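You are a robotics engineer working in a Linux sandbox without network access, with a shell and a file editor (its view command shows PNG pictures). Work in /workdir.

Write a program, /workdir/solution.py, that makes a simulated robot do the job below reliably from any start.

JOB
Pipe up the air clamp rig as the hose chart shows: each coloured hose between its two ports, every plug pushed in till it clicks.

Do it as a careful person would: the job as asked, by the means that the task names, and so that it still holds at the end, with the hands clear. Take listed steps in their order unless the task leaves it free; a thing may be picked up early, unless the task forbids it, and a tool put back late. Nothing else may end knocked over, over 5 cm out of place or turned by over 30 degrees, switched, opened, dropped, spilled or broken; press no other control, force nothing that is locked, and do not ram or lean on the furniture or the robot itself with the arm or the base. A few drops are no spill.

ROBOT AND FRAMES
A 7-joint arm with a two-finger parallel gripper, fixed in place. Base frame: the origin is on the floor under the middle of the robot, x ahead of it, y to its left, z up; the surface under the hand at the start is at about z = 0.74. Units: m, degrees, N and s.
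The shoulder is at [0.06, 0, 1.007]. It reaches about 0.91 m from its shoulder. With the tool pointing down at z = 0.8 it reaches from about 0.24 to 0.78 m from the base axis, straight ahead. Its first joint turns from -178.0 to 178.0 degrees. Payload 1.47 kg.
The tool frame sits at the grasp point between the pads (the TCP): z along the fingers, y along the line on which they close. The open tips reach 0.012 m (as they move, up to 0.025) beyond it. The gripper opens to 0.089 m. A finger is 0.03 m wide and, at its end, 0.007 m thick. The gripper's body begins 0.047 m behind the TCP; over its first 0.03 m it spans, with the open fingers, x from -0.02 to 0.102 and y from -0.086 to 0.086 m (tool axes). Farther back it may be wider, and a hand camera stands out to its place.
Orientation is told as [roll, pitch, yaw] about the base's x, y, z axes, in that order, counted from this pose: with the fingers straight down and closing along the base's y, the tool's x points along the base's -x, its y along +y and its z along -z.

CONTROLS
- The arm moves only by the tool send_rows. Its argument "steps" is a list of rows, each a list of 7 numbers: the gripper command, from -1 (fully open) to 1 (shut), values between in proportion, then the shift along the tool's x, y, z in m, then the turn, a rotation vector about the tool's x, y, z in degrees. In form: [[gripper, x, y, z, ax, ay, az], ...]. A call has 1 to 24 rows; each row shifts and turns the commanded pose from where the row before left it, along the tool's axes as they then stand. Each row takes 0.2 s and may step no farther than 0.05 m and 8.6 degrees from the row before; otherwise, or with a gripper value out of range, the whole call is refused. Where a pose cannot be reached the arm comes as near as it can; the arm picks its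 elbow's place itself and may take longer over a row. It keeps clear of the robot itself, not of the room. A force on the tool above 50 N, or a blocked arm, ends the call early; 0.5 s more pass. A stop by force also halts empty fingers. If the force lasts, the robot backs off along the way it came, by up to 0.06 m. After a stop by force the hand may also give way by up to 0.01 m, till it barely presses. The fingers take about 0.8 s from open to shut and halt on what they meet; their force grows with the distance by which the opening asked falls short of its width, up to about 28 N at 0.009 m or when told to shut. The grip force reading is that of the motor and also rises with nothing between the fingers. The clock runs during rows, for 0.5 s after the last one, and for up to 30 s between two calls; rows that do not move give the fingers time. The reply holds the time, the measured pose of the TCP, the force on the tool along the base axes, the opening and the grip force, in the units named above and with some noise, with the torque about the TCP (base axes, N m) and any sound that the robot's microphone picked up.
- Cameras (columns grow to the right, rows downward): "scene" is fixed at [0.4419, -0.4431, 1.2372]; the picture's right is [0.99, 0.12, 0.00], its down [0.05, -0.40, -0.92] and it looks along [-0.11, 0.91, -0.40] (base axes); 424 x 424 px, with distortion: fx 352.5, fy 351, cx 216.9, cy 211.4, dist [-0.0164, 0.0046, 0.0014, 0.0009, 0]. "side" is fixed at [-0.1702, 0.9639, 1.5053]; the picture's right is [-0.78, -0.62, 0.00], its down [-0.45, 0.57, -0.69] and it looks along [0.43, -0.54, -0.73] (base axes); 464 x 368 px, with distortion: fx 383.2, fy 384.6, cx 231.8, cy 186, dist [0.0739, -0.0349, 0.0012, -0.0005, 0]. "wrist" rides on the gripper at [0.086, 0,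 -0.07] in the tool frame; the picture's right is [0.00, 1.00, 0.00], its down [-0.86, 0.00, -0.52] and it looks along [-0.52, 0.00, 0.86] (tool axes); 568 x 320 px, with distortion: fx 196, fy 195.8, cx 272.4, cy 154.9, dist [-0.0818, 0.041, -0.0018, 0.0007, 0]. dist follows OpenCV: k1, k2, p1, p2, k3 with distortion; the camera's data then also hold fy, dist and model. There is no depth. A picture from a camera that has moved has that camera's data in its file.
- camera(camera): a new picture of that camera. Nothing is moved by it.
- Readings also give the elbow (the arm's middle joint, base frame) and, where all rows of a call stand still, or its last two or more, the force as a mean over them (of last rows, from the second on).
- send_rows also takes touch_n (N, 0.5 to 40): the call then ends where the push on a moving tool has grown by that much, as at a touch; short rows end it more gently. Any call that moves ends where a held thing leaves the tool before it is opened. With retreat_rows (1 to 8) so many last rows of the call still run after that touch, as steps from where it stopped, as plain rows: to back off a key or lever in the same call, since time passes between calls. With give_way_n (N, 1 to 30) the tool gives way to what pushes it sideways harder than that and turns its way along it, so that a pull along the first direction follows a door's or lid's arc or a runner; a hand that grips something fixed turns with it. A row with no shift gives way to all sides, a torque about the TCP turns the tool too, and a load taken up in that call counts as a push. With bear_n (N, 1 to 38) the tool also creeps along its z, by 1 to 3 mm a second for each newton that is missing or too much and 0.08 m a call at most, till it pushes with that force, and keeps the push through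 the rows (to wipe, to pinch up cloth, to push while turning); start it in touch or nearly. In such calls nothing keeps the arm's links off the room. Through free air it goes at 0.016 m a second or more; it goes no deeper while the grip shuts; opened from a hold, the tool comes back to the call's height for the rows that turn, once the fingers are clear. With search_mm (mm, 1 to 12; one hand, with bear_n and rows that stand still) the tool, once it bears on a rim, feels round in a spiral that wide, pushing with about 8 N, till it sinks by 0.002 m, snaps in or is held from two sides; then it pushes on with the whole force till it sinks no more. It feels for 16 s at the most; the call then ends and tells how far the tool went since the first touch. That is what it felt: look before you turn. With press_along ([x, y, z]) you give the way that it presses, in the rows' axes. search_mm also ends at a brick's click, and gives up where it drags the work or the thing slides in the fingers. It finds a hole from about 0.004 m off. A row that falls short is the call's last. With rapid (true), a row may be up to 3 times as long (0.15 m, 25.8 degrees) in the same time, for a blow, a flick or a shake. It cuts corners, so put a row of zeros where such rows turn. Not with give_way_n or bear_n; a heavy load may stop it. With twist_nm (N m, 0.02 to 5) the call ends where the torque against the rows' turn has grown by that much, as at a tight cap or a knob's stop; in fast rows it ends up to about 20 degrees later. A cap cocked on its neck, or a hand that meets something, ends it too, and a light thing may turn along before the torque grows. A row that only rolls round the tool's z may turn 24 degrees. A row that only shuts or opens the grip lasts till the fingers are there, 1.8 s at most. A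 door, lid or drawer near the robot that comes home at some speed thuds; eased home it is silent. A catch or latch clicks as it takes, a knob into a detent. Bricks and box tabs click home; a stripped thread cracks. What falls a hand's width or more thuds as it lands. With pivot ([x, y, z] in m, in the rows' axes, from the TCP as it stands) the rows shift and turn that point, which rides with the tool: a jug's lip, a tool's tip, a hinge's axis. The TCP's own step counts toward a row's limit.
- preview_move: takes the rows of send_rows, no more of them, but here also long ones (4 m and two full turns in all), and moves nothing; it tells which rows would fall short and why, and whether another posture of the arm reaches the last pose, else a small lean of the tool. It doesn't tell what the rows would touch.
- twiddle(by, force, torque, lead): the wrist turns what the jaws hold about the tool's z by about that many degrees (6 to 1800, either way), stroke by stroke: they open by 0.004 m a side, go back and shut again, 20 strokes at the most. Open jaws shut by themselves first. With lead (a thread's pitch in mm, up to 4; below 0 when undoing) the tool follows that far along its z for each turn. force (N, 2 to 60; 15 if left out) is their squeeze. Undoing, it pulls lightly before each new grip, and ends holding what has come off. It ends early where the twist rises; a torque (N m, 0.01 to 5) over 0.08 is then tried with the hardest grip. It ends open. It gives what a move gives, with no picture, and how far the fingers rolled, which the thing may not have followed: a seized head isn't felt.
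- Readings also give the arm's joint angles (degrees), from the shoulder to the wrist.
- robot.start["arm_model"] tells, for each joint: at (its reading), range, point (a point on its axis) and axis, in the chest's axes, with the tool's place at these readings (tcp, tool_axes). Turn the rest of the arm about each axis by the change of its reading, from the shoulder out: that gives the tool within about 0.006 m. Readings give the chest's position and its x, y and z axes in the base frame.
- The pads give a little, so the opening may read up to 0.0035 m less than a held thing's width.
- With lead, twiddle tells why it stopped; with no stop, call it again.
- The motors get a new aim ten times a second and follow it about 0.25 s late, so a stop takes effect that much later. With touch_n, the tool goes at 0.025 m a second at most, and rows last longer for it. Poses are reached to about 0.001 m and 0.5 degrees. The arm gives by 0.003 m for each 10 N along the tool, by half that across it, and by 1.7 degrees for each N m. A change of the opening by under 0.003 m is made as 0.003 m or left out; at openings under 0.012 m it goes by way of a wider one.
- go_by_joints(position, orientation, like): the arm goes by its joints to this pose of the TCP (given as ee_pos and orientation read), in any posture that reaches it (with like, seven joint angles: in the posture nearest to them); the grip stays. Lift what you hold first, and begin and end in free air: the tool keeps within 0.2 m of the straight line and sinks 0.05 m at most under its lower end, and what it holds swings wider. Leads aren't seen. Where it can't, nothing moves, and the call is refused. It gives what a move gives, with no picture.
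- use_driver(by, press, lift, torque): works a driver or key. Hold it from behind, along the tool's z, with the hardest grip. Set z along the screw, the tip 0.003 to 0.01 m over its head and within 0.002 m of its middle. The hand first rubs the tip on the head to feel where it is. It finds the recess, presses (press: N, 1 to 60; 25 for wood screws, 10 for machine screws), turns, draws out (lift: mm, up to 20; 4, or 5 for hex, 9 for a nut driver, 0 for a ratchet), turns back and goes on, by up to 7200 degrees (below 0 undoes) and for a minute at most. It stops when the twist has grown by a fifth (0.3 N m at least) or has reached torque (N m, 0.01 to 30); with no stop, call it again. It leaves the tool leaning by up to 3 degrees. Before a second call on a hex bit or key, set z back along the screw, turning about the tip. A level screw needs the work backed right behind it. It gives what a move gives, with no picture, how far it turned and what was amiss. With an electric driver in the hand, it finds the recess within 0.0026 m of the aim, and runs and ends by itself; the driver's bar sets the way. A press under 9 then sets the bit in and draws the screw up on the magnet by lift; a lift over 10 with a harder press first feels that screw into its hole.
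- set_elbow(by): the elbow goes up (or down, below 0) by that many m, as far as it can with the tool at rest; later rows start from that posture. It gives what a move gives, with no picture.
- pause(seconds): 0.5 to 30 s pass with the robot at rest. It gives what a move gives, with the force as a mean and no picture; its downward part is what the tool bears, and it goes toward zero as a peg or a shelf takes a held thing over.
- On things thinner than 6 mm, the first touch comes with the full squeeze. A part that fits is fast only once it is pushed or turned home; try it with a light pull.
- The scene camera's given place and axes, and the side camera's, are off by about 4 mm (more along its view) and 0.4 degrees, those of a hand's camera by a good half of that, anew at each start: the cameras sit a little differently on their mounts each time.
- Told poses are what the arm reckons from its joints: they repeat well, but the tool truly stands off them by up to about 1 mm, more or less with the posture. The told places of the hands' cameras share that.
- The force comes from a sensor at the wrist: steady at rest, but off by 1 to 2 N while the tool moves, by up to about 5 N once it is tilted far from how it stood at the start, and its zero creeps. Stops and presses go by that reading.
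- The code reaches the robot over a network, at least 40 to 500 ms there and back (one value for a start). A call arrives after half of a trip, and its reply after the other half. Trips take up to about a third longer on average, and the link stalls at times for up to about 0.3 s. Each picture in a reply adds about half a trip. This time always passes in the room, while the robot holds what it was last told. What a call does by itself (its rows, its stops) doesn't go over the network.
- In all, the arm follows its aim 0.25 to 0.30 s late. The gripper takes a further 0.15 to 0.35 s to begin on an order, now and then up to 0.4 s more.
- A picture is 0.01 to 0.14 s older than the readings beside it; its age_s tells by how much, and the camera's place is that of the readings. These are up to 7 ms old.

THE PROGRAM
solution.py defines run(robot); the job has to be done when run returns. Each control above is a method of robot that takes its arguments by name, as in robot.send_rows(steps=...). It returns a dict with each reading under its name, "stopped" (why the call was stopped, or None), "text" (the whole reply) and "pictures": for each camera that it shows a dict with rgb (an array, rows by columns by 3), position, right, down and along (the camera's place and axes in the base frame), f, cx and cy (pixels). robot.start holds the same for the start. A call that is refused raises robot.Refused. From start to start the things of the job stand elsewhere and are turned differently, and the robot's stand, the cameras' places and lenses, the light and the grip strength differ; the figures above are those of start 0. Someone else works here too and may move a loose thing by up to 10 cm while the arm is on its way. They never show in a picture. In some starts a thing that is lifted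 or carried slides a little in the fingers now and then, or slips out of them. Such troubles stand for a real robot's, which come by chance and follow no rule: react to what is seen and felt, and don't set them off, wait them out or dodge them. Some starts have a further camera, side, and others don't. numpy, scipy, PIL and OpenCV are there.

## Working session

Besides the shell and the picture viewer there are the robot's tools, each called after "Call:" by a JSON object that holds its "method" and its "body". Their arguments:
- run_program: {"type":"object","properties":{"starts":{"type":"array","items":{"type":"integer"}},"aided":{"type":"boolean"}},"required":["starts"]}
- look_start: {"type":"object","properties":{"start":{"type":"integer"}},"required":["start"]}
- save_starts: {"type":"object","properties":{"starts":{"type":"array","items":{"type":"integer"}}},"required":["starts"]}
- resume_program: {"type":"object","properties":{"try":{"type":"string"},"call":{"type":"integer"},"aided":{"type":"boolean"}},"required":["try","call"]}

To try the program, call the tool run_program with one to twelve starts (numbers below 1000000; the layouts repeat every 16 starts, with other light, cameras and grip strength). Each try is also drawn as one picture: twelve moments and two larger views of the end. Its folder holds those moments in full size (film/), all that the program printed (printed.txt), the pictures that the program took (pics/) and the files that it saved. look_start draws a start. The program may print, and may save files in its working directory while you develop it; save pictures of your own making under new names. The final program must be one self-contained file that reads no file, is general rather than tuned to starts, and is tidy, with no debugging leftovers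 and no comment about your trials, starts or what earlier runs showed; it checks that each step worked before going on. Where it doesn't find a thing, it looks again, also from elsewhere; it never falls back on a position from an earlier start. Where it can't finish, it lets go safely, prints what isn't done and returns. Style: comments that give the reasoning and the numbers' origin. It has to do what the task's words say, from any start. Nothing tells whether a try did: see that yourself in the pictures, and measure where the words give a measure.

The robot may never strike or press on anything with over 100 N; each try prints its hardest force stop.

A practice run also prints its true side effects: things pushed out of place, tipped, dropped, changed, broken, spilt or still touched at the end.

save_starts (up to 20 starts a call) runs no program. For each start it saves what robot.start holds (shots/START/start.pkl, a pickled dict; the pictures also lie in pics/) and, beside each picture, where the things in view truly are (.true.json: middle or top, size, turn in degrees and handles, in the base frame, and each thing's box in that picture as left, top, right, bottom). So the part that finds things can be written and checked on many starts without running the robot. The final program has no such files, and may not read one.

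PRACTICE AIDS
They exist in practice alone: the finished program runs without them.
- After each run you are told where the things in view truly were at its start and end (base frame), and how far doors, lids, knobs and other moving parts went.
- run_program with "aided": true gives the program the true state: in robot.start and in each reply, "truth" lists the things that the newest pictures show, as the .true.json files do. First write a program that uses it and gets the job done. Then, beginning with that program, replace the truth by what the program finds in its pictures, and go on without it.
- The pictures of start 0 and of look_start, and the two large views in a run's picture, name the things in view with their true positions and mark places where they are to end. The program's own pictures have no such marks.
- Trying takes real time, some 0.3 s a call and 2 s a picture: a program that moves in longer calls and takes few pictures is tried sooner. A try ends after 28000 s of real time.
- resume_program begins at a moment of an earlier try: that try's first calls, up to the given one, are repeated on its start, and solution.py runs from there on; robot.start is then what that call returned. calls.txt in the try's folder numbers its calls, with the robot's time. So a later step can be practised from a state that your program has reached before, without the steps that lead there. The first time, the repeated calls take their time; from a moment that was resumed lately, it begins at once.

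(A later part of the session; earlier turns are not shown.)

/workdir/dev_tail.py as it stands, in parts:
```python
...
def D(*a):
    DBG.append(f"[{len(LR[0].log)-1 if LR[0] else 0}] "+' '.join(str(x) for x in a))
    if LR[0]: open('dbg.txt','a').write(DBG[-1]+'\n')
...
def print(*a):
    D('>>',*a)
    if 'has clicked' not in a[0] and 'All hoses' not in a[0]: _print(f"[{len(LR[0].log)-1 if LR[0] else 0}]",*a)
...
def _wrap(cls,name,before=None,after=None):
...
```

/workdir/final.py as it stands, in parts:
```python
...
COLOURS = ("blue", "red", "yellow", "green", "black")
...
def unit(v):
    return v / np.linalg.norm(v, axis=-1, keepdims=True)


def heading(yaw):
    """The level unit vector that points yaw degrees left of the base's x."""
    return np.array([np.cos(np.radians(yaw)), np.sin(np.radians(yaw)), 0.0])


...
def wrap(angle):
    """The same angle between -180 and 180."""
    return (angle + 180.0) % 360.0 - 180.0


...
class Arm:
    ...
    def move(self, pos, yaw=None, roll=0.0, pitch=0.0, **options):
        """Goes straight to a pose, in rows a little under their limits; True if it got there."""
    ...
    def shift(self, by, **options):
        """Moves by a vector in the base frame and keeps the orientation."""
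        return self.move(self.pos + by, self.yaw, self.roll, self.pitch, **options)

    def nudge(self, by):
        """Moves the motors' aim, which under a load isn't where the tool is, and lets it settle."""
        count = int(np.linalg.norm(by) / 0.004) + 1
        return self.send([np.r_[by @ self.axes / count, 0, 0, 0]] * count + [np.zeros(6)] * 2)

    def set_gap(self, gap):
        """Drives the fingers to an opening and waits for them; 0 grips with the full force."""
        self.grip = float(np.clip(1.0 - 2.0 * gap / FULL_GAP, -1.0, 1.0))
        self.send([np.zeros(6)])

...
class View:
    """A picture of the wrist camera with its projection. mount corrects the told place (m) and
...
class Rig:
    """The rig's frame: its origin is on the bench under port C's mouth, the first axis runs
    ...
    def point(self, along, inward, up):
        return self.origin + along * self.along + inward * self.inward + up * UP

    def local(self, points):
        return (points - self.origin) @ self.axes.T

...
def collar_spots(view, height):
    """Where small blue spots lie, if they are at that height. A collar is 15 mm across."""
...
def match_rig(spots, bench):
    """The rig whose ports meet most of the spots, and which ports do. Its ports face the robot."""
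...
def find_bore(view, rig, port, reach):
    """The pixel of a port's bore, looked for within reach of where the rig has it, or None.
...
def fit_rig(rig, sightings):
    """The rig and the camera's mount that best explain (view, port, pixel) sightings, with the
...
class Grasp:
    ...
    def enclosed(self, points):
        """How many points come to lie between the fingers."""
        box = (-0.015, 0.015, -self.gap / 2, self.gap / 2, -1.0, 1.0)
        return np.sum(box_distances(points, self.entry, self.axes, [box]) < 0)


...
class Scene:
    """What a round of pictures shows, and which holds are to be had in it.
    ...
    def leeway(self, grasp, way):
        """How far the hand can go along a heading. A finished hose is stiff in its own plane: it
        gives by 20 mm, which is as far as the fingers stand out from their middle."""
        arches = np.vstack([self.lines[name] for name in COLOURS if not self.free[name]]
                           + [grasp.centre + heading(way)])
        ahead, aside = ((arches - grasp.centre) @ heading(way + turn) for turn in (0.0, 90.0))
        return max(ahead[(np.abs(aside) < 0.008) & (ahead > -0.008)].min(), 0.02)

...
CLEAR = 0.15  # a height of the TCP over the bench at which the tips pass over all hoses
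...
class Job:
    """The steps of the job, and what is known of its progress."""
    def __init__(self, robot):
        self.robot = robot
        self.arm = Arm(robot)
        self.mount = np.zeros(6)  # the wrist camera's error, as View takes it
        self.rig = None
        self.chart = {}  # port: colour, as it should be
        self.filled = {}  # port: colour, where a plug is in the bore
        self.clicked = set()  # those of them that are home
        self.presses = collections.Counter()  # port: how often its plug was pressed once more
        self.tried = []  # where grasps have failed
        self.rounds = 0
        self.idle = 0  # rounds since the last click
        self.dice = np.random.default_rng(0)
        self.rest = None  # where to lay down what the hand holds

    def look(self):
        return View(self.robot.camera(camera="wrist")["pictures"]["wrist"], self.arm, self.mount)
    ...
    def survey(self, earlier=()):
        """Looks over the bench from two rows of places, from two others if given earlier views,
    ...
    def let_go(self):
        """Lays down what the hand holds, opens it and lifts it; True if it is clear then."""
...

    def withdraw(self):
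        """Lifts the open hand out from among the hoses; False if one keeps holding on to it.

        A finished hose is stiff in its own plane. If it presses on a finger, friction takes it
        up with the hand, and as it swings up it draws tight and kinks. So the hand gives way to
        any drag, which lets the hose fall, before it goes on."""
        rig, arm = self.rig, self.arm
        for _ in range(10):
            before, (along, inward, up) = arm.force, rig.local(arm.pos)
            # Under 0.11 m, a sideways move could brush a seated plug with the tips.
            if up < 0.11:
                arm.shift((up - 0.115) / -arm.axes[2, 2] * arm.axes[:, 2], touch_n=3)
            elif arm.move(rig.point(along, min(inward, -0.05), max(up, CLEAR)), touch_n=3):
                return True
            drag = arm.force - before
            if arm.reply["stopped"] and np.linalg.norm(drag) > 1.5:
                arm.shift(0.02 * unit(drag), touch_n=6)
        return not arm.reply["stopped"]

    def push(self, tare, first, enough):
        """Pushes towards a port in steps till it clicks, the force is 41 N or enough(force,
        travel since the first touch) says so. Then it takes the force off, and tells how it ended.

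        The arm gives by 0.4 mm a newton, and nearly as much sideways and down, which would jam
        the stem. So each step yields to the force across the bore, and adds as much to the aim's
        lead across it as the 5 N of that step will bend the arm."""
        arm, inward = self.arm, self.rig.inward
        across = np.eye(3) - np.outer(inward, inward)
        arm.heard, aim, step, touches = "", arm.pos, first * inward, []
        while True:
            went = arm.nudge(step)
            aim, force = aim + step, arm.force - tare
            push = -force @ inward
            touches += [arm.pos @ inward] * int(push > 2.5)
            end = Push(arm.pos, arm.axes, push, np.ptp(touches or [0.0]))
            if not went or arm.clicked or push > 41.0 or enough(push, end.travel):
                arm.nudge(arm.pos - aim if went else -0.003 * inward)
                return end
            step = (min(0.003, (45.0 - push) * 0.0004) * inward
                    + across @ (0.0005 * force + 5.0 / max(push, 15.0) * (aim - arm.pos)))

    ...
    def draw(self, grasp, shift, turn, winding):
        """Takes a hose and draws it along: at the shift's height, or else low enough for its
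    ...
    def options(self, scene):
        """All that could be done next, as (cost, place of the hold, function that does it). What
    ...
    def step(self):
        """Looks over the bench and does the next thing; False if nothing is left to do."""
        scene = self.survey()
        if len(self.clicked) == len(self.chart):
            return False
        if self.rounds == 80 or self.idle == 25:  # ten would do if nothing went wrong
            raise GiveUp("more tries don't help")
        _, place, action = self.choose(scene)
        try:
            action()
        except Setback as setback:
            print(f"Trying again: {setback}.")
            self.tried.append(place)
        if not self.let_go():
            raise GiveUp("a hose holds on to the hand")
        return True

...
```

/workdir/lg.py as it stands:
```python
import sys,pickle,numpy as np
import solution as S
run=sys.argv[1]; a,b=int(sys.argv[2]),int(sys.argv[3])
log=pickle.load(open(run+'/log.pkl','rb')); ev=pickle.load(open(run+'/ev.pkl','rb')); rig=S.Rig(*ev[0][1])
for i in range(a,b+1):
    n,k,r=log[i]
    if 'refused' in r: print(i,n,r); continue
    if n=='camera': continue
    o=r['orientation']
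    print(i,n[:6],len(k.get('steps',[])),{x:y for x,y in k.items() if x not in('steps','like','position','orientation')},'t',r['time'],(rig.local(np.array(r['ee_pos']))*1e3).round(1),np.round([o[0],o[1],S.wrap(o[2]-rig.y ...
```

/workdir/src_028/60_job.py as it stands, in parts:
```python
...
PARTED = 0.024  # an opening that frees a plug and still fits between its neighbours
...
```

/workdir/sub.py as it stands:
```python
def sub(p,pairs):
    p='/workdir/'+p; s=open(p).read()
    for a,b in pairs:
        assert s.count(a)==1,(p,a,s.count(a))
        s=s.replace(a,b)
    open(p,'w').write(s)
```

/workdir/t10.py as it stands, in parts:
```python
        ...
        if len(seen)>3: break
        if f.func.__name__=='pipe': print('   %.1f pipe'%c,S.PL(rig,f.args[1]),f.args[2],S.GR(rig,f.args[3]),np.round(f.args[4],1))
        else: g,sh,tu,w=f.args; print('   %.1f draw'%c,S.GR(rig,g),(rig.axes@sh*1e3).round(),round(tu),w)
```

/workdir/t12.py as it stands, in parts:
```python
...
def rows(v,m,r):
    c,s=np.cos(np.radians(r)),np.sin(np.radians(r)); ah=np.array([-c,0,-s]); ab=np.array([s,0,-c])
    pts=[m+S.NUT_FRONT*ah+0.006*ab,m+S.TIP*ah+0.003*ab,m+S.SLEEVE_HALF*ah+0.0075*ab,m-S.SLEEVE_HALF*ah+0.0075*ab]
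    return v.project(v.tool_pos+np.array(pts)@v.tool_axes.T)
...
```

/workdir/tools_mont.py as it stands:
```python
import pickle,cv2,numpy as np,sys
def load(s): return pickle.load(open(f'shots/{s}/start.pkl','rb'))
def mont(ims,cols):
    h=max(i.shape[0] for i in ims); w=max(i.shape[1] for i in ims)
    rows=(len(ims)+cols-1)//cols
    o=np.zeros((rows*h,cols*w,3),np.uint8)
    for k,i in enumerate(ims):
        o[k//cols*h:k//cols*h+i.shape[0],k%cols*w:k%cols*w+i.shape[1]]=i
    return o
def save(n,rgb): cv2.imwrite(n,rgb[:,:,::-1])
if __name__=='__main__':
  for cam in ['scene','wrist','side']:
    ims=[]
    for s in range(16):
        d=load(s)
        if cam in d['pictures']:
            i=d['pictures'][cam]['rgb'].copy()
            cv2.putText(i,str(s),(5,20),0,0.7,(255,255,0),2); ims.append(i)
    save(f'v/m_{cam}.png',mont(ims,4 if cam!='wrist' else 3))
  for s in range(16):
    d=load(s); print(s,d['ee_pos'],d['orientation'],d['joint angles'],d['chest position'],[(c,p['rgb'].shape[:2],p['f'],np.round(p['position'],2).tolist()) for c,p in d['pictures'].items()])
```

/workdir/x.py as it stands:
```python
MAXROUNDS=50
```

```bash
cd /workdir && ls runs/029_start54/pics | grep png | tail -32 | tr '\n' ' '; cat t33.py | head -40; cat mkres.py; cat replay.py | head -60
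```

```text
678_wrist.png 680_wrist.png 682_wrist.png 684_wrist.png 686_wrist.png 688_wrist.png 691_wrist.png 693_wrist.png 695_wrist.png 704_wrist.png 706_wrist.png 708_wrist.png 725_wrist.png 727_wrist.png 729_wrist.png 731_wrist.png 734_wrist.png 736_wrist.png 738_wrist.png 740_wrist.png 742_wrist.png 744_wrist.png 758_wrist.png 760_wrist.png 763_wrist.png 765_wrist.png 768_wrist.png 770_wrist.png 772_wrist.png 774_wrist.png 776_wrist.png 778_wrist.png import sys,numpy as np,solution as S,sc,cv2
from tools_mont import *
run=sys.argv[1]; a,b=int(sys.argv[2]),int(sys.argv[3]); x0,x1=(int((float(x)+520)*0.9) for x in sys.argv[4:6]); ims=[]
for call in [c for c in sc.surveys('runs/'+run) if a<=c<=b]:
    job,scene=sc.job_at('runs/'+run,call); i=sc.draw(scene,0.9)[30:360,x0:x1].copy(); cv2.putText(i,str(call),(5,320),0,0.5,(0,0,0),1); ims.append(i)
save('v/a.png',mont(ims,4))
import sys,pickle,numpy as np
run,call,rounds='runs/'+sys.argv[1],int(sys.argv[2]),sys.argv[3]
ev=pickle.load(open(run+'/ev.pkl','rb')); cal=[e for e in ev if e[0]=='calib'][-1]; e=[e for e in ev if e[0]=='survey' and e[1]<=call][-1]
open('x.py','w').write(f"MAXROUNDS={rounds}\nPRESET={ {int(k):v for k,v in e[3].items()} }\nCAL={np.r_[cal[1],cal[2]].tolist()}\n"+'\n'.join(sys.argv[4:])+'\n')
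import pickle,glob,cv2,numpy as np,json
def read_log(run):
    log=pickle.load(open(f'{run}/log.pkl','rb'))
    fs=sorted(glob.glob(f'{run}/pics/*.png'),key=lambda f:int(f.split('/')[-1].split('_')[0]))
    later=[f for f in fs if not f.split('/')[-1].startswith('000_')]
    rd=lambda f:np.ascontiguousarray(cv2.imread(f)[:,:,::-1])
    for name,k,r in log:
        for c,p in r.get('pictures',{}).items():
            if name=='start':
                g=[f for f in fs if f.endswith(f'000_{c}.png')]
                if g: p['rgb']=rd(g[0])
            else:
                f=later.pop(0); assert c in f,(f,c); p['rgb']=rd(f); p['file']=f
    return log
class Diverged(BaseException): pass
class Replay:
    class Refused(Exception): pass
    def __init__(s,run,tol=2e-3):
        s.log=read_log(run); s.start=s.log[0][2]; s.i=0; s.tol=tol
    def __getattr__(s,name):
        def call(**k):
            s.i+=1
            if s.i>=len(s.log): raise Diverged('end of log')
            n,kk,r=s.log[s.i]
            if n!=name: raise Diverged(f'call {s.i}: {name} vs {n}')
            if 'refused' in r: raise s.Refused(r['refused'])
            return r
        return call
def views(S,run,mount=None):
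    """all wrist views of a try as (call index, View)"""
    R=Replay(run); arm=S.Arm(R); out=[]
    for i,(n,k,r) in enumerate(R.log[1:],1):
        if 'ee_pos' in r: arm.take(r)
        if 'wrist' in r.get('pictures',{}): out.append((i,S.View(r['pictures']['wrist'],arm,np.zeros(6) if mount is None else mount)))
    return out
def calib(run):
    l=[x for x in open(f'{run}/printed.txt') if x.startswith('fine')][0]
    v=[float(x) for x in l[4:].replace('[',' ').replace(']',' ').split()]
    return v[:4],np.array(v[4:10])/1e3
```

```bash
cd /workdir && cat runs/029_start54/pics/778_wrist.json; echo; cat sc.py; cat tools_mont.py; head -50 runs/029_start54/calls.txt | tr '\n' ';'
```

```text
{"position": [0.1146, 0.5323, 0.9795], "right": [-0.9983, -0.0575, -0.0047], "down": [-0.0516, 0.8532, 0.519], "along": [-0.0258, 0.5184, -0.8547], "f": 196.0, "cx": 272.4, "cy": 154.9, "fy": 195.8, "dist": [-0.0818, 0.041, -0.0018, 0.0007, 0], "model": "radial", "age_s": 0.031}
import sys,pickle,numpy as np,cv2,functools
import solution as S, replay
from tools_mont import *
COL={'blue':(40,90,255),'red':(255,40,40),'yellow':(255,220,0),'green':(0,200,60),'black':(0,0,0)}
@functools.cache
def load_run(run):
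    ev=pickle.load(open(run+'/ev.pkl','rb')); cal=[e for e in ev if e[0]=='calib'][-1]
    R=replay.Replay(run); return ev,S.Rig(*cal[1]),cal[2],R
def job_at(run,call):
    ev,rig,mount,R=load_run(run)
    e=[e for e in ev if e[0]=='survey' and e[1]<=call][-1]
    job=S.Job(R); job.rig=rig; job.mount=mount; arm=job.arm; vs=[]
    for i,(n,k,r) in enumerate(R.log[1:e[1]+1],1):
        if 'ee_pos' in r: arm.take(r)
        if 'wrist' in r.get('pictures',{}) and i>e[1]-80: vs.append(S.View(r['pictures']['wrist'],arm,mount))
    job.filled=dict(e[3]); job.clicked=set(e[3]); job.chart=dict(enumerate("red blue blue red yellow green black green yellow black".split()))
    return job,S.Scene(vs[-e[2]:],rig,arm,job.chart,job.filled)
def surveys(run): return [e[1] for e in load_run(run)[0] if e[0]=='survey']
def draw(scene,sc=0.8):
    rig=scene.rig; im=np.full((int(620*sc),int(1080*sc),3),225,np.uint8)
    px=lambda u,n:(int((u*1e3+520)*sc),int((80-n*1e3)*sc)); pz=lambda u,z:(int((u*1e3+520)*sc),int((615-z*1e3)*sc))
    for b in S.RIG_BOXES: cv2.rectangle(im,px(b[0],b[2]),px(b[1],b[3]),(150,150,150),-1)
    for c,cl in scene.clouds.items():
        l=rig.local(cl)
        for u,n,z in l[np.argsort(l[:,2])]:
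            f=min(z/0.12,1)*0.7; cv2.circle(im,px(u,n),1,tuple(int(x*(1-f)+255*f) for x in COL[c]) if z<0.06 else (255,0,255),-1); cv2.circle(im,pz(u,z),1,COL[c],-1)
    for c,ln in scene.lines.items():
        for u,n,z in rig.local(ln): im[px(u,n)[::-1]]=(255,255,255) if c!='yellow' else (0,0,0); im[pz(u,z)[::-1]]=(255,255,255) if c!='yellow' else (0,0,0)
    for c,ps in list(scene.loose.items())+[(c,[p]) for c in scene.lacks for p in [scene.last_seen(c)] if p]:
        for p in ps: cv2.arrowedLine(im,px(*rig.local(p.pos)[:2]),px(*rig.local(p.pos+0.03*p.axis)[:2]),(120,0,120),2)
    return im
if __name__=='__main__':
    ims=[]
    for a in sys.argv[1:]:
        run,call=a.split(':'); job,scene=job_at('runs/'+run,int(call)); i=draw(scene); cv2.putText(i,a,(5,15),0,0.5,(0,0,0),1); ims.append(i)
    save('v/a.png',mont(ims,2))
import pickle,cv2,numpy as np,sys
def load(s): return pickle.load(open(f'shots/{s}/start.pkl','rb'))
def mont(ims,cols):
    h=max(i.shape[0] for i in ims); w=max(i.shape[1] for i in ims)
    rows=(len(ims)+cols-1)//cols
    o=np.zeros((rows*h,cols*w,3),np.uint8)
    for k,i in enumerate(ims):
        o[k//cols*h:k//cols*h+i.shape[0],k%cols*w:k%cols*w+i.shape[1]]=i
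    return o
def save(n,rgb): cv2.imwrite(n,rgb[:,:,::-1])
if __name__=='__main__':
  for cam in ['scene','wrist','side']:
    ims=[]
    for s in range(16):
        d=load(s)
        if cam in d['pictures']:
            i=d['pictures'][cam]['rgb'].copy()
            cv2.putText(i,str(s),(5,20),0,0.7,(255,255,0),2); ims.append(i)
    save(f'v/m_{cam}.png',mont(ims,4 if cam!='wrist' else 3))
  for s in range(16):
    d=load(s); print(s,d['ee_pos'],d['orientation'],d['joint angles'],d['chest position'],[(c,p['rgb'].shape[:2],p['f'],np.round(p['position'],2).tolist()) for c,p in d['pictures'].items()])
1 1.2 s go_by_joints;2 2.7 s send_rows;3 2.9 s camera;4 4.8 s send_rows;5 5.0 s camera;6 8.1 s send_rows;7 8.3 s camera;8 10.5 s send_rows;9 10.6 s camera;10 12.6 s send_rows;11 12.7 s camera;12 14.5 s send_rows;13 14.7 s camera;14 17.1 s send_rows;15 17.2 s camera;16 19.0 s send_rows;17 19.2 s camera;18 20.6 s go_by_joints;19 22.5 s send_rows;20 22.7 s camera;21 25.3 s send_rows;22 25.4 s camera;23 26.4 s go_by_joints;24 28.1 s send_rows;25 28.2 s camera;26 30.0 s send_rows;27 32.5 s send_rows;28 32.6 s camera;29 35.5 s go_by_joints;30 37.6 s send_rows;31 37.8 s camera;32 40.2 s send_rows;33 42.7 s go_by_joints;34 44.7 s send_rows;35 44.9 s camera;36 46.4 s go_by_joints;37 48.2 s send_rows;38 48.4 s camera;39 50.1 s send_rows;40 50.2 s camera;41 51.5 s go_by_joints;42 53.2 s send_rows;43 53.3 s camera;44 54.7 s go_by_joints;45 56.6 s send_rows;46 56.7 s camera;47 58.5 s send_rows;48 58.6 s camera;49 60.6 s send_rows;50 60.7 s camera;
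```

```bash
cd /workdir && cat > ff.py <<'E'
"""Scenes from the pictures of a run without logs: ff.py RUN firstpic:lastpic:filled ..."""
import sys,glob,json,cv2,numpy as np,pickle,types,functools
import final as S, sc
from tools_mont import *
START=pickle.load(open('shots/0/start.pkl','rb'))
def view(f,mount,gap=0.024):
    p=json.load(open(f[:-3]+'json')); p['rgb']=np.ascontiguousarray(cv2.imread(f)[:,:,::-1])
    A=np.array([p[k] for k in('right','down','along')]); C=np.array([[0,1,0],[-0.856,0,-0.517],[-0.517,0,0.856]])
    axes=A.T@C; arm=types.SimpleNamespace(pos=np.array(p['position'])-axes@[0.086,0,-0.07],axes=axes,gap=gap)
    return S.View(p,arm,mount)
def files(run): return {int(f.split('/')[-1].split('_')[0]):f for f in glob.glob(f'runs/{run}/pics/*_wrist.png')}
@functools.cache
def calib(run):
    fs=files(run); vs=[view(fs[k],np.zeros(6),0.0887) for k in sorted(fs)[1:14]]
    rig=S.Rig(0.458,0.514,0.74,45.0); spots=[]
    for v in vs[:4]: spots+=S.collar_spots(v,0.785)
    rig,_=S.match_rig(spots,0.74); s=[]
    for v in vs:
        if v.tool_pos[2]>0.88: continue
        for port,m in enumerate(rig.ports):
            if S.unit(m-v.pos)@rig.inward>0.5:
                px=S.find_bore(v,rig,port,0.014)
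                if px is not None: s.append((v,port,px))
    rig,mount,miss=S.fit_rig(rig,s); return rig,mount
CH=dict(enumerate("red blue blue red yellow green black green yellow black".split()))
def job_at(run,a,b,filled):
    rig,mount=calib(run); fs=files(run); job=S.Job(types.SimpleNamespace(start=START)); job.rig,job.mount,job.chart=rig,mount,CH
    job.filled={p:CH[p] for p in filled}; job.clicked=set(filled)
    return job,S.Scene([view(fs[k],mount) for k in sorted(fs) if a<=k<=b],rig,job.arm,CH,job.filled)
def L(rig,p): return (rig.local(p)*1e3).round().astype(int).tolist()
def best(job,scene,n=5):
    rig=job.rig
    for c,pl,f in sorted(job.options(scene),key=lambda o:o[0])[:n]:
        a=f.args
        if f.func.__name__=='draw': print('  %.1f draw'%c,L(rig,a[0].centre),'y%.0f'%S.wrap(a[0].yaw-rig.yaw),'gap%.0f'%(a[0].gap*1e3),(rig.axes@a[1]*1e3).round(),round(a[2]),a[3])
        elif f.func.__name__=='pipe': print('  %.1f pipe'%c,a[1].colour,L(rig,a[1].pos),a[2])
        else: print('  press',a[1])
if __name__=='__main__':
    run=sys.argv[1]; ims=[]
    for x in sys.argv[2:]:
        a,b,f=x.split(':'); job,scene=job_at(run,int(a),int(b),[int(c) for c in f]); print(x,job.rig.origin.round(4),round(job.rig.yaw,1)); best(job,scene)
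        i=sc.draw(scene,1.2)[:520,:900].copy(); cv2.putText(i,x,(5,15),0,0.5,(0,0,0),1); ims.append(i)
    save('v/a.png',mont(ims,1))
E
sed -i 's/^import solution as S, replay/import final as S, replay/' sc.py
python3 ff.py 029_start54 725:744:023456789 758:778:023456789
```

```text
725:744:023456789 [0.4492 0.5046 0.7393] 44.9
  29.4 draw [-213, -183, 3] y46 gap12 [ 45. -39.   0.] 0 -1
  29.9 draw [-203, -193, 3] y46 gap18 [ 86. -25.   0.] 0 -1
  30.9 draw [-203, -193, 3] y46 gap18 [ 45. -40.   0.] 0 -1
  31.0 draw [-213, -183, 3] y46 gap12 [ 86. -25.   0.] 0 -1
  31.2 draw [-192, -202, 3] y48 gap18 [ 86. -26.   0.] 0 -1
758:778:023456789 [0.4492 0.5046 0.7393] 44.9
  27.0 draw [-246, -150, 7] y56 gap39 [-23. -33.   0.] -31 -1
  28.3 draw [-246, -150, 7] y56 gap39 [ -3. -40.   0.] -31 -1
  28.6 draw [-246, -150, 7] y56 gap39 [-60.   5.   0.] -31 -1
  30.1 draw [-173, -199, 3] y56 gap18 [-36. -18.   0.] 0 -1
  30.1 draw [-246, -150, 7] y56 gap39 [-90.   7.   0.] -31 0
```

View /workdir/v/a.png

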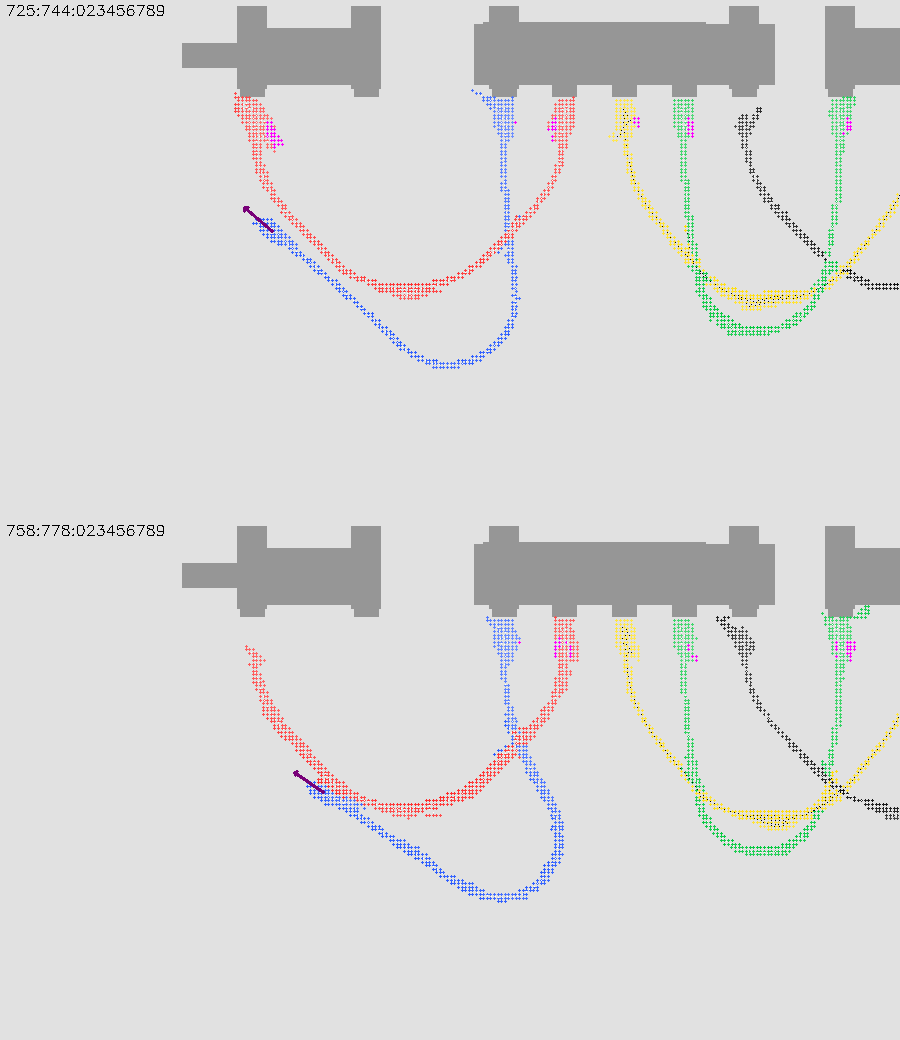

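```bash
cd /workdir && cat > t35.py <<'E'
import pickle,numpy as np,sys
from scipy.spatial.transform import Rotation
for run in sys.argv[1:]:
    log=pickle.load(open(f'runs/{run}/log.pkl','rb')); rows=[]
    for i,(n,k,r) in enumerate(log):
        if n=='send_rows' and r['ee_pos'][2]>0.86 and r['finger_gap']>0.02 and not r['stopped']:
            rows.append([i,r['time'],*r['orientation'],*r.get('mean force',r['wrist_force']),'mean force' in r])
    a=np.array(rows,float); up=(abs(a[:,2])<1)&(abs(a[:,3])<1)
    print(run,'upright n',up.sum(),'mean',a[up,5:8].mean(0).round(2),'sd',a[up,5:8].std(0).round(2),'step sd',np.diff(a[up,5:8],axis=0).std(0).round(2),'max',abs(a[up,5:8]).max(0).round(1),'tilted max',abs(a[~up,5:8]).max(0).round(1))
    for q in np.array_split(a[up],6): print('   t%.0f'%q[0,1],q[:,5:8].mean(0).round(2),q[:,5:8].std(0).round(2))
E
python3 t35.py 028_start38 028_start36 028_start44; python3 - <<'E'
import pickle,numpy as np
log=pickle.load(open('/workdir/runs/028_start38/log.pkl','rb'))
for i in list(range(8,45,2)): 
    n,k,r=log[i]
    if 'wrist_force' in r: print(i,n,r['orientation'],r['wrist_force'],r.get('mean force'))
E
```

```text
028_start38 upright n 251 mean [0.19 0.12 0.13] sd [0.34 0.3  0.22] step sd [0.25 0.29 0.27] max [1.  0.8 0.7] tilted max [0.8 0.5 0.2]
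   t3 [0.05 0.04 0.09] [0.25 0.22 0.19]
   t282 [ 0.33 -0.25  0.1 ] [0.28 0.2  0.21]
   t604 [0.65 0.04 0.18] [0.2  0.23 0.2 ]
   t918 [0.21 0.22 0.05] [0.26 0.21 0.26]
   t1202 [-0.04  0.32  0.21] [0.19 0.18 0.19]
   t1393 [-0.08  0.38  0.13] [0.2  0.23 0.25]
028_start36 upright n 223 mean [ 0.16 -0.78 -0.35] sd [0.24 0.44 0.28] step sd [0.22 0.19 0.22] max [0.7 1.7 1.1] tilted max [0.4 0.9 2.2]
   t3 [ 0.2  -0.12 -0.01] [0.21 0.12 0.24]
   t254 [ 0.27 -0.42 -0.2 ] [0.18 0.18 0.14]
   t523 [ 0.1  -0.79 -0.39] [0.17 0.2  0.17]
   t743 [ 0.34 -0.96 -0.38] [0.16 0.13 0.22]
   t962 [ 0.24 -1.23 -0.49] [0.13 0.22 0.18]
   t1162 [-0.17 -1.18 -0.65] [0.21 0.14 0.19]
028_start44 upright n 182 mean [ 0.    0.37 -0.28] sd [0.16 0.17 0.16] step sd [0.16 0.18 0.19] max [0.5 0.8 0.9] tilted max [1.7 2.2 0.2]
   t2 [ 0.03  0.22 -0.19] [0.13 0.15 0.13]
   t161 [ 0.09  0.31 -0.3 ] [0.14 0.12 0.13]
   t342 [ 0.1   0.34 -0.37] [0.12 0.11 0.15]
   t524 [-0.02  0.42 -0.22] [0.18 0.16 0.14]
   t750 [-0.08  0.39 -0.26] [0.13 0.17 0.2 ]
   t876 [-0.11  0.54 -0.36] [0.12 0.14 0.13]
20 send_rows [0.3, 0.2, 44.8] [-0.1, -0.1, -0.1] None
22 send_rows [0.3, 0.2, 44.4] [0.0, 0.1, 0.0] None
26 send_rows [-0.3, -42.0, 39.2] [-0.8, -0.4, -0.1] None
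28 send_rows [-0.3, -42.0, 39.2] [-0.9, -0.3, 0.0] [-0.76, -0.43, -0.16]
30 send_rows [0.3, 0.0, 38.0] [0.0, -0.1, 0.1] None
32 send_rows [0.1, 0.2, 45.1] [0.0, 0.2, 0.0] None
34 go_by_joints [0.2, 0.1, 45.0] [0.2, -0.1, -0.3] None
38 send_rows [0.2, 0.0, 44.9] [-0.2, 0.4, 0.1] None
40 go_by_joints [-0.1, -0.1, 44.8] [0.4, 0.3, 0.1] None
```

```bash
cd /workdir && cat > t36.py <<'E'
import pickle,numpy as np,sys,glob,final as S
rig=S.Rig(0.4492,0.5046,0.7393,45)
allv=[]
for run in sorted(glob.glob('runs/02[78]_*')):
    try: log=pickle.load(open(f'{run}/log.pkl','rb'))
    except Exception: continue
    tare=None; g0=-1
    for i,(n,k,r) in enumerate(log):
        if n=='camera' and r['finger_gap']>0.02 and r['ee_pos'][2]>0.88: tare=np.array(r['wrist_force'])
        if n=='send_rows':
            g=k['steps'][0][0]
            if abs(g-(1-2*0.024/0.0887))<1e-3 and g0>0.8:
                d=rig.axes@(np.array(r.get('mean force',r['wrist_force']))-tare); allv.append(d)
                seq=[]
                for n2,k2,r2 in log[i+1:i+12]:
                    if n2!='send_rows' or 'touch_n' not in k2: break
                    seq.append((k2['touch_n'],bool(r2['stopped']),int(rig.local(np.array(r2['ee_pos']))[2]*1e3),(rig.axes@(np.array(r2.get('mean force',r2['wrist_force']))-tare)).round(1).tolist()))
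                if np.hypot(*d[:2])>1.5 or any(s[1] for s in seq): print(run[5:],i,(rig.local(np.array(r['ee_pos']))*1e3).round(),np.round(r['orientation'][:2]),d.round(1),seq if any(s[1] for s in seq) else '')
            g0=g
a=np.array(allv); print(len(a),np.percentile(np.hypot(a[:,0],a[:,1]),[50,90,99]))
E
python3 t36.py
```

```text
Traceback (most recent call last):
  File "/workdir/t36.py", line 9, in <module>
    if n=='camera' and r['finger_gap']>0.02 and r['ee_pos'][2]>0.88: tare=np.array(r['wrist_force'])
                       ~^^^^^^^^^^^^^^
KeyError: 'finger_gap'
```

```bash
cd /workdir && python3 - <<'E'
s=open('t36.py').read()
s=s.replace("if n=='camera' and r['finger_gap']>0.02 and r['ee_pos'][2]>0.88: tare=np.array(r['wrist_force'])","if n=='camera' and log[i-1][2].get('finger_gap',0)>0.02 and log[i-1][2]['ee_pos'][2]>0.88: tare=np.array(log[i-1][2]['wrist_force'])")
open('t36.py','w').write(s)
E
python3 t36.py
```

```text
027_start16 261 [363. -45.  58.] [ 0. -0.] [-0.4 -1.8 -0.1] 
027_start16 667 [-178. -108.   34.] [ 0. -0.] [-1.7 -0.2 -0.1] [(3, False, 113, [-1.6, 0.3, -1.1]), (3, True, 143, [-1.8, 0.6, -2.4]), (3, False, 148, [-3.3, 1.6, -4.1])]
027_start18 88 [-305.  -11.   63.] [15.  2.] [ 2.9 -4.7 -0.6] [(3, True, 66, [0.8, 0.2, 0.7]), (6, True, 66, [8.1, -11.3, 3.9]), (3, True, 71, [5.6, -7.4, 4.6]), (6, True, 72, [9.4, -15.3, 5.3]), (3, True, 74, [5.2, -10.3, 3.6]), (6, True, 74, [2.5, -4.9, 0.8]), (3, True, 83, [3.1, -7.1, 4.7]), (6, False, 96, [0.7, 0.0, -0.2]), (3, False, 115, [0.9, -0.5, -0.7]), (3, False, 151, [0.4, -0.4, -0.3])]
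028_start36 599 [-126. -179.   33.] [-0. -1.] [-0.5  1.5  0.3] 
028_start36 659 [-306.  -23.   63.] [15. -4.] [ 0.2 -1.6  0. ] 
028_start38 757 [-255. -160.   33.] [-0.  0.] [1.4 2.4 0.4] [(3, True, 90, [1.8, 2.3, -0.9]), (3, True, 103, [1.3, 3.8, -2.1]), (6, False, 90, [0.6, 0.1, -0.1]), (3, False, 116, [-0.1, 0.2, 0.0]), (3, False, 150, [0.1, 0.1, 0.1])]
028_start42 304 [-308.  -47.   56.] [15.  0.] [ 0.4 -1.5  0.4] 
028_start42 689 [ 31. -96.  51.] [-1.  0.] [ 1.7 -0.3 -0.5] [(3, True, 97, [0.8, 0.7, -1.0]), (3, True, 111, [0.9, 1.3, -1.4]), (3, True, 118, [1.0, 1.8, -2.0]), (3, True, 120, [1.0, 0.8, -1.4]), (3, False, 151, [0.2, -0.1, -0.1])]
028_start43 256 [ 99. -21.  65.] [ 0. -2.] [ 0.6 -1.4 -1.1] 
028_start43 688 [-260. -157.   34.] [-1. -0.] [2.1 2.2 0.5] [(3, True, 90, [2.0, 3.0, -1.2]), (6, False, 72, [0.8, 0.2, 0.1]), (3, True, 99, [-0.1, 2.8, -1.0]), (6, False, 90, [-0.1, -0.1, 0.2]), (3, False, 116, [0.4, 0.0, 0.2]), (3, False, 151, [0.4, -0.1, 0.4])]
028_start44 532 [-210.  -19.   64.] [15. -1.] [ 0.4 -1.5  0.3] 
028_start47 438 [ 99. -18.  66.] [0. 1.] [-0.3 -1.5  0. ] 
188 [0.79237921 1.42208744 2.80673198]
```

```bash
cd /workdir && python3 - <<'E'
from sub import sub
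s=open('src/60_job.py').read()
a=s.index('    def withdraw(self):'); b=s.index('    def push(self, tare')
s=s[:a]+'''    def withdraw(self):
        """Lifts the open hand out from among the hoses; False if one keeps holding on to it.

        A finished hose is stiff in its own plane. If it presses on a finger, friction takes it
        up with the hand, and as it swings up it draws tight and kinks. So the hand gives way to
        any drag, which lets the hose fall, before it goes on."""
        rig, arm = self.rig, self.arm
        for _ in range(15):
            along, inward, up = rig.local(arm.pos)
            # Under 0.11 m, a sideways move could brush a seated plug with the tips.
            if up < 0.11:
                arm.shift((up - 0.115) / -arm.axes[2, 2] * arm.axes[:, 2], touch_n=3)
            else:
                arm.move(rig.point(along, min(inward, -0.05), max(up, CLEAR)), touch_n=3)
            # The hand's tilt alone changes the reading by up to 1.5 N.
            if np.linalg.norm(arm.force - self.zero) > 2.0:
                self.give_way()
            elif up >= 0.11 and not arm.reply["stopped"]:
                return True
        return False

    def give_way(self):
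        """Goes along with a sideways push till it lets up, and then as far again. That is a few
        mm from something rigid, and enough to leave a springy hose behind."""
        arm, start = self.arm, self.arm.pos
        for step in range(6):
            push = (arm.force - self.zero) * [1, 1, 0] + 0.01 * self.rig.inward
            if step and np.linalg.norm(push) < 1.0:
                break
            arm.nudge(0.003 * unit(push))
        arm.shift((arm.pos - start) * [1, 1, 0], touch_n=4)

'''+s[b:]
open('src/60_job.py','w').write(s)
sub('src/60_job.py',[('''        self.rest = None  # where to lay down what the hand holds
''','''        self.rest = None  # where to lay down what the hand holds
        self.zero = self.arm.force  # what the force reads in free air
'''),
('''        scene = self.survey()
        if len(self.clicked)''','''        scene = self.survey()
        self.zero = self.arm.force
        if len(self.clicked)''')])
sub('src/57_scene.py',[('''        gives by 20 mm, which is as far as the fingers stand out from their middle."""
        arches = np.vstack([self.lines[name] for name in COLOURS if not self.free[name]]
                           + [grasp.centre + heading(way)])
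''','''        gives by 20 mm, which is as far as the fingers stand out from their middle. One that is
        between the fingers holds them back whichever way they go."""
        arches = np.vstack([self.lines[name] for name in COLOURS if not self.free[name]]
                           + [grasp.centre + heading(way)])
        if grasp.enclosed(arches):
            return 0.02
''')])
E
cat src/[0-9]*.py > final.py; python3 ff.py 029_start54 725:744:023456789 758:778:023456789
python3 - <<'E'
import ff,numpy as np
rig,m=ff.calib('029_start54')
open('x.py','w').write(f"""MAXROUNDS=12
PRESET={ {p:ff.CH[p] for p in range(10) if p!=1} }
CAL={np.r_[rig.origin,rig.yaw,m].tolist()}
def FIRST(s):
    D('first',s.arm.force,s.arm.gap,L(s.rig,s.arm.pos)); s.zero=np.zeros(3); D('let go',s.let_go())
""")
E
cat >> dev_tail.py <<'E'
_wrap(Job,'give_way',before=lambda s:D('  give way',L(s.rig,s.arm.pos),(s.rig.axes@(s.arm.force-s.zero)).round(1)),after=lambda s,r:D('    to',L(s.rig,s.arm.pos),(s.rig.axes@(s.arm.force-s.zero)).round(1)))
E
cat x.py; ./build.sh x.py
```

```text
725:744:023456789 [0.4492 0.5046 0.7393] 44.9
  29.4 draw [-213, -183, 3] y46 gap12 [ 45. -39.   0.] 0 -1
  29.9 draw [-203, -193, 3] y46 gap18 [ 86. -25.   0.] 0 -1
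  30.9 draw [-203, -193, 3] y46 gap18 [ 45. -40.   0.] 0 -1
  31.0 draw [-213, -183, 3] y46 gap12 [ 86. -25.   0.] 0 -1
  31.2 draw [-192, -202, 3] y48 gap18 [ 86. -26.   0.] 0 -1
758:778:023456789 [0.4492 0.5046 0.7393] 44.9
  30.1 draw [-173, -199, 3] y56 gap18 [-36. -18.   0.] 0 -1
  30.5 draw [-173, -199, 3] y56 gap18 [-54. -27.   0.] 0 -1
  30.6 draw [-246, -150, 7] y56 gap39 [18.  9.  0.] -31 -1
  31.1 draw [-173, -199, 3] y56 gap18 [-22. -33.   0.] 0 -1
  32.1 draw [-246, -150, 7] y56 gap39 [11. 17.  0.] -31 -1
MAXROUNDS=12
PRESET={0: 'red', 2: 'blue', 3: 'red', 4: 'yellow', 5: 'green', 6: 'black', 7: 'green', 8: 'yellow', 9: 'black'}
CAL=[0.4491501767569911, 0.5045965632515116, 0.739331623773508, 44.925760490654355, 0.000866721596746044, 0.0012354932036906206, 0.0034086020995547457, 0.00016641796562520304, -0.0003861214887115554, -0.002068940821200516]
def FIRST(s):
    D('first',s.arm.force,s.arm.gap,L(s.rig,s.arm.pos)); s.zero=np.zeros(3); D('let go',s.let_go())
```

Call:
{"method": "resume_program", "body": {"try": "029_start54", "call": 727, "aided": true}}

```text
start 54: the program ran to its end; ended at 1310 s after 110 calls; force stops 0; side effects: none; picture: runs/030_start54/film.png
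truly, at the start (base frame, m): blue air hose middle [0.097, 0.667, 0.744]; blue hose plug middle [0.165, 0.774, 0.747], turned -54.0 degrees; blue hose plug middle [0.22, 0.7, 0.747], turned -54.0 degrees; red air hose middle [0.237, 0.338, 0.744]; red hose plug middle [0.282, 0.455, 0.747], turned -42.0 degrees; red hose plug middle [0.351, 0.396, 0.748], turned -43.0 degrees; yellow air hose middle [0.374, 0.364, 0.744]; yellow hose plug middle [0.355, 0.49, 0.747], turned -13.0 degrees; yellow hose plug middle [0.445, 0.469, 0.747], turned -13.0 degrees; green air hose middle [0.409, 0.284, 0.746]; green hose plug middle [0.479, 0.384, 0.748], turned -56.0 degrees; green hose plug middle [0.529, 0.325, 0.747], turned -51.0 degrees; black air hose middle [0.494, 0.066, 0.744]; black hose plug middle [0.493, 0.192, 0.747], turned -21.0 degrees; black hose plug middle [0.579, 0.16, 0.747], turned -21.0 degrees
truly, at the end (base frame, m): blue air hose middle [0.25, 0.528, 0.766]; blue hose plug middle [0.291, 0.651, 0.785], turned -45.0 degrees; blue hose plug middle [0.372, 0.57, 0.785], turned -45.0 degrees; red air hose middle [0.243, 0.557, 0.767]; red hose plug middle [0.224, 0.718, 0.785], turned -43.0 degrees; red hose plug middle [0.407, 0.535, 0.785], turned -47.0 degrees; yellow air hose middle [0.455, 0.338, 0.774]; yellow hose plug middle [0.443, 0.499, 0.785], turned -43.0 degrees; yellow hose plug middle [0.615, 0.326, 0.785], turned -47.0 degrees; green air hose middle [0.443, 0.337, 0.763]; green hose plug middle [0.478, 0.464, 0.785], turned -45.0 degrees; green hose plug middle [0.57, 0.372, 0.785], turned -45.0 degrees; black air hose middle [0.537, 0.264, 0.771]; black hose plug middle [0.513, 0.428, 0.785], turned -43.0 degrees; black hose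 plug middle [0.7, 0.241, 0.785], turned -46.0 degrees; hose chart middle [0.651, 0.596, 0.873], turned -53.0 degrees
clicks 1 pokes 2 real 217
```

```bash
cd /workdir; cut -c1-200 runs/030_start54/dbg.txt; python3 lg.py runs/030_start54 0 16 | cut -c1-200
```

```text
[0] first [ 2.8 -1.1  0.8] 0.015 [-261, -155, 33]
[2]   give way [-262, -154, 87] [ 2.   1.6 -0.6]
[6]     to [-248, -147, 87] [ 0.  -0.3  0.1]
[8]   give way [-249, -146, 105] [-0.7  2.  -1.4]
[10]     to [-250, -143, 104] [ 0.4 -0.1 -0.3]
[11]   give way [-249, -141, 113] [-0.1  1.7 -1.8]
[13]     to [-251, -136, 113] [ 0.6 -0.2 -0.3]
[15]   give way [-250, -135, 129] [-0.3  2.5 -2.2]
[18]     to [-251, -126, 129] [ 0.2 -0.6  0.7]
[19] let go True
[41] SURVEY t=1198 mem=246 cpu=7 blue [-267, -146, 7] y61 r-1 MISSING []
[41]   options [('blue', 1, 14.9)] best 14.9
[41] PIPE blue [-267, -146, 7] y61 r-1 -> CLAMP 2 [6.3, 0.0, 0.0]
[50]   close blue [-267, -147, 7] y62 r1 moved [-0.5 -0.4  0.3] ERR [ 0.6  0.1 -1.3] 1 1
[50]   take [-265, -151, 28] y62 ro-8 p-0 gap21 bite3.4 in25
[55]   taken gap 0.015 [-0.2 -0.2  0.2] j5 -63.1
[63]   hold True [-4.5  0.2 21.4] rise 1.1 TRUE [-4.2  0.7 20.8] 1
[63]   bore [-1.   0.   0.2]
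[68]   poke tip [-35.    0.2  20.8] pitch 1.1 0.6@10 0.7@14 0.9@18 
[83]   poke tip [-35.4   0.3  21. ] pitch 1.1 3.4@3 5.0@7 6.0@10 8.7@9 9.4@13 9.6@17 10.4@24 10.5@26 10.7@32 11.3@35 16.4@31 snap
[83] >> The blue hose has clicked into CLAMP 2.
[109] SURVEY t=1301 mem=261 cpu=13  MISSING []
[109] >> All hoses are piped up as the chart shows.
0 start 0 {} t 1149.2 [-261.5 -154.5   32.7] [-0.2 -0.2 37.7] F [2.8 1.2 0.8] gap 0.015 28.0 J [86, 37, -6, 99, 4, 44, 175] stopped in row 3: the force on the tool changed by 
1 send_r 1 {} t 1150.5 [-263.2 -156.    32.9] [-0.1 -0.2 37.7] F [2.2 0.7 0.6] gap 0.0241 0.6 J [86, 37, -5, 99, 5, 44, 175]  
2 send_r 4 {'touch_n': 3} t 1153.8 [-262.3 -154.2   86.7] [-0.1 -0.3 37.7] F [ 2.   1.6 -0.6] gap 0.0245 2.1 J [89, 32, -10, 98, 6, 51, 174] stopped in row 3: the force on the tool changed by 
3 send_r 3 {} t 1155.1 [-260.9 -154.    87.3] [-0.1 -0.3 37.7] F [ 1.5  1.5 -0.6] gap 0.0241 1.9 J [89, 32, -10, 98, 6, 51, 174]  
4 send_r 3 {} t 1156.3 [-258.6 -152.    86.6] [-0.1 -0.2 37.7] F [ 1.   0.4 -0.2] gap 0.0241 0.4 J [88, 32, -10, 98, 6, 51, 174]  
5 send_r 3 {} t 1157.6 [-255.4 -150.4   86.6] [-0.1 -0.2 37.7] F [ 0.4  0.2 -0.2] gap 0.0241 0.3 J [88, 32, -10, 98, 6, 51, 173]  
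6 send_r 2 {'touch_n': 4} t 1158.8 [-248.5 -147.2   87.2] [-0.1 -0.2 37.7] F [ 0.  -0.3  0.1] gap 0.0241 0.2 J [88, 32, -10, 98, 7, 51, 172]  
7 send_r 2 {'touch_n': 3} t 1160.4 [-248.8 -145.9   99.8] [-0.1 -0.3 37.7] F [-0.3  1.4 -0.8] gap 0.0241 0.1 J [88, 30, -10, 98, 6, 52, 173] stopped in row 1: the force on the tool changed by 
8 send_r 2 {'touch_n': 3} t 1161.6 [-249.3 -146.   104.7] [-0.1 -0.3 37.8] F [-0.7  2.  -1.4] gap 0.0241 0.2 J [88, 30, -10, 97, 6, 53, 173] stopped in row 1: the force on the tool changed by 
9 send_r 3 {} t 1162.9 [-249.5 -144.1  103.7] [-0.1 -0.2 37.7] F [ 0.1  0.6 -0.5] gap 0.0241 0.3 J [88, 31, -10, 97, 6, 53, 173]  
10 send_r 2 {'touch_n': 4} t 1164.0 [-249.9 -142.8  103.9] [-0.1 -0.2 37.7] F [ 0.4 -0.1 -0.3] gap 0.0241 0.2 J [87, 31, -10, 96, 6, 53, 173]  
11 send_r 2 {'touch_n': 3} t 1165.4 [-249.5 -141.5  113.5] [-0.1 -0.3 37.8] F [-0.1  1.7 -1.8] gap 0.0241 0.0 J [87, 30, -10, 96, 6, 54, 172] stopped in row 2: the force on the tool changed by 
12 send_r 3 {} t 1166.7 [-250.  -138.7  113.2] [-0.1 -0.2 37.7] F [ 0.3  0.4 -0.9] gap 0.0241 0.9 J [87, 31, -10, 95, 6, 55, 172]  
13 send_r 2 {'touch_n': 4} t 1167.8 [-250.7 -136.5  112.9] [-0.1 -0.2 37.7] F [ 0.6 -0.2 -0.3] gap 0.0241 0.6 J [87, 31, -10, 94, 6, 55, 172]  
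14 send_r 2 {'touch_n': 3} t 1169.3 [-250.6 -135.4  122.4] [-0.1 -0.2 37.8] F [ 0.1  1.3 -1.3] gap 0.0241 0.7 J [87, 31, -10, 93, 6, 56, 172] stopped in row 1: the force on the tool changed by 
15 send_r 2 {'touch_n': 3} t 1170.6 [-250.5 -134.8  128.8] [-0.1 -0.4 37.8] F [-0.3  2.5 -2.2] gap 0.0241 1.1 J [87, 30, -10, 93, 6, 57, 172] stopped in row 1: the force on the tool changed by 
16 send_r 3 {} t 1171.9 [-250.8 -132.9  128.7] [-0.1 -0.3 37.8] F [ 0.3  1.3 -1.9] gap 0.0241 0.5 J [87, 30, -10, 92, 6, 57, 172]  
```

```bash
cd /workdir && python3 - <<'E'
s=open('src/60_job.py').read()
a=s.index('    def give_way(self):'); b=s.index('    def push(self, tare')
s=s[:a]+'''    def give_way(self):
        """Goes along with a sideways push till it lets up, and on till the hand is free of it."""
        arm, way = self.arm, self.rig.inward  # which slackens any finished hose
        for _ in range(6):
            push = (arm.force - self.zero) * [1, 1, 0]
            if np.linalg.norm(push) < 1.0:
                break
            way = unit(push)
            arm.nudge(0.003 * way)
        # Under 0.08 m there may be a seated plug between the fingers, with 9 mm of play.
        if self.rig.local(arm.pos)[2] < 0.08:
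            arm.shift(0.003 * way, touch_n=4)
            return
        arm.shift(0.012 * way, touch_n=4)
        # A hose that runs aslant between the fingers stays wedged unless they part for a moment.
        arm.set_gap(PARTED + 0.024)
        arm.set_gap(PARTED)

'''+s[b:]
open('src/60_job.py','w').write(s)
E
sed -i 's/MAXROUNDS=12/MAXROUNDS=0/' x.py; ./build.sh x.py
```

```text
(no output)
```

Call:
{"method": "resume_program", "body": {"try": "029_start54", "call": 727, "aided": true}}

```text
start 54: the program ran to its end; ended at 1199 s after 33 calls; force stops 0; side effects: none; picture: runs/031_start54/film.png
truly, at the start (base frame, m): blue air hose middle [0.097, 0.667, 0.744]; blue hose plug middle [0.165, 0.774, 0.747], turned -54.0 degrees; blue hose plug middle [0.22, 0.7, 0.747], turned -54.0 degrees; red air hose middle [0.237, 0.338, 0.744]; red hose plug middle [0.282, 0.455, 0.747], turned -42.0 degrees; red hose plug middle [0.351, 0.396, 0.748], turned -43.0 degrees; yellow air hose middle [0.374, 0.364, 0.744]; yellow hose plug middle [0.355, 0.49, 0.747], turned -13.0 degrees; yellow hose plug middle [0.445, 0.469, 0.747], turned -13.0 degrees; green air hose middle [0.409, 0.284, 0.746]; green hose plug middle [0.479, 0.384, 0.748], turned -56.0 degrees; green hose plug middle [0.529, 0.325, 0.747], turned -51.0 degrees; black air hose middle [0.494, 0.066, 0.744]; black hose plug middle [0.493, 0.192, 0.747], turned -21.0 degrees; black hose plug middle [0.579, 0.16, 0.747], turned -21.0 degrees
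truly, at the end (base frame, m): blue air hose middle [0.245, 0.478, 0.757]; blue hose plug middle [0.154, 0.597, 0.748], turned 15.0 degrees; blue hose plug middle [0.372, 0.57, 0.785], turned -45.0 degrees; red air hose middle [0.243, 0.557, 0.768]; red hose plug middle [0.224, 0.718, 0.785], turned -43.0 degrees; red hose plug middle [0.407, 0.535, 0.785], turned -47.0 degrees; yellow air hose middle [0.455, 0.338, 0.774]; yellow hose plug middle [0.443, 0.499, 0.785], turned -43.0 degrees; yellow hose plug middle [0.615, 0.326, 0.785], turned -47.0 degrees; green air hose middle [0.443, 0.337, 0.763]; green hose plug middle [0.478, 0.464, 0.785], turned -45.0 degrees; green hose plug middle [0.57, 0.372, 0.785], turned -45.0 degrees; black air hose middle [0.537, 0.264, 0.771]; black hose plug middle [0.513, 0.428, 0.785], turned -43.0 degrees; black hose plug middle [0.7, 0.241, 0.785], turned -46.0 degrees; hose chart middle [0.651, 0.596, 0.873], turned -53.0 degrees
clicks 0 pokes 0 real 53
```

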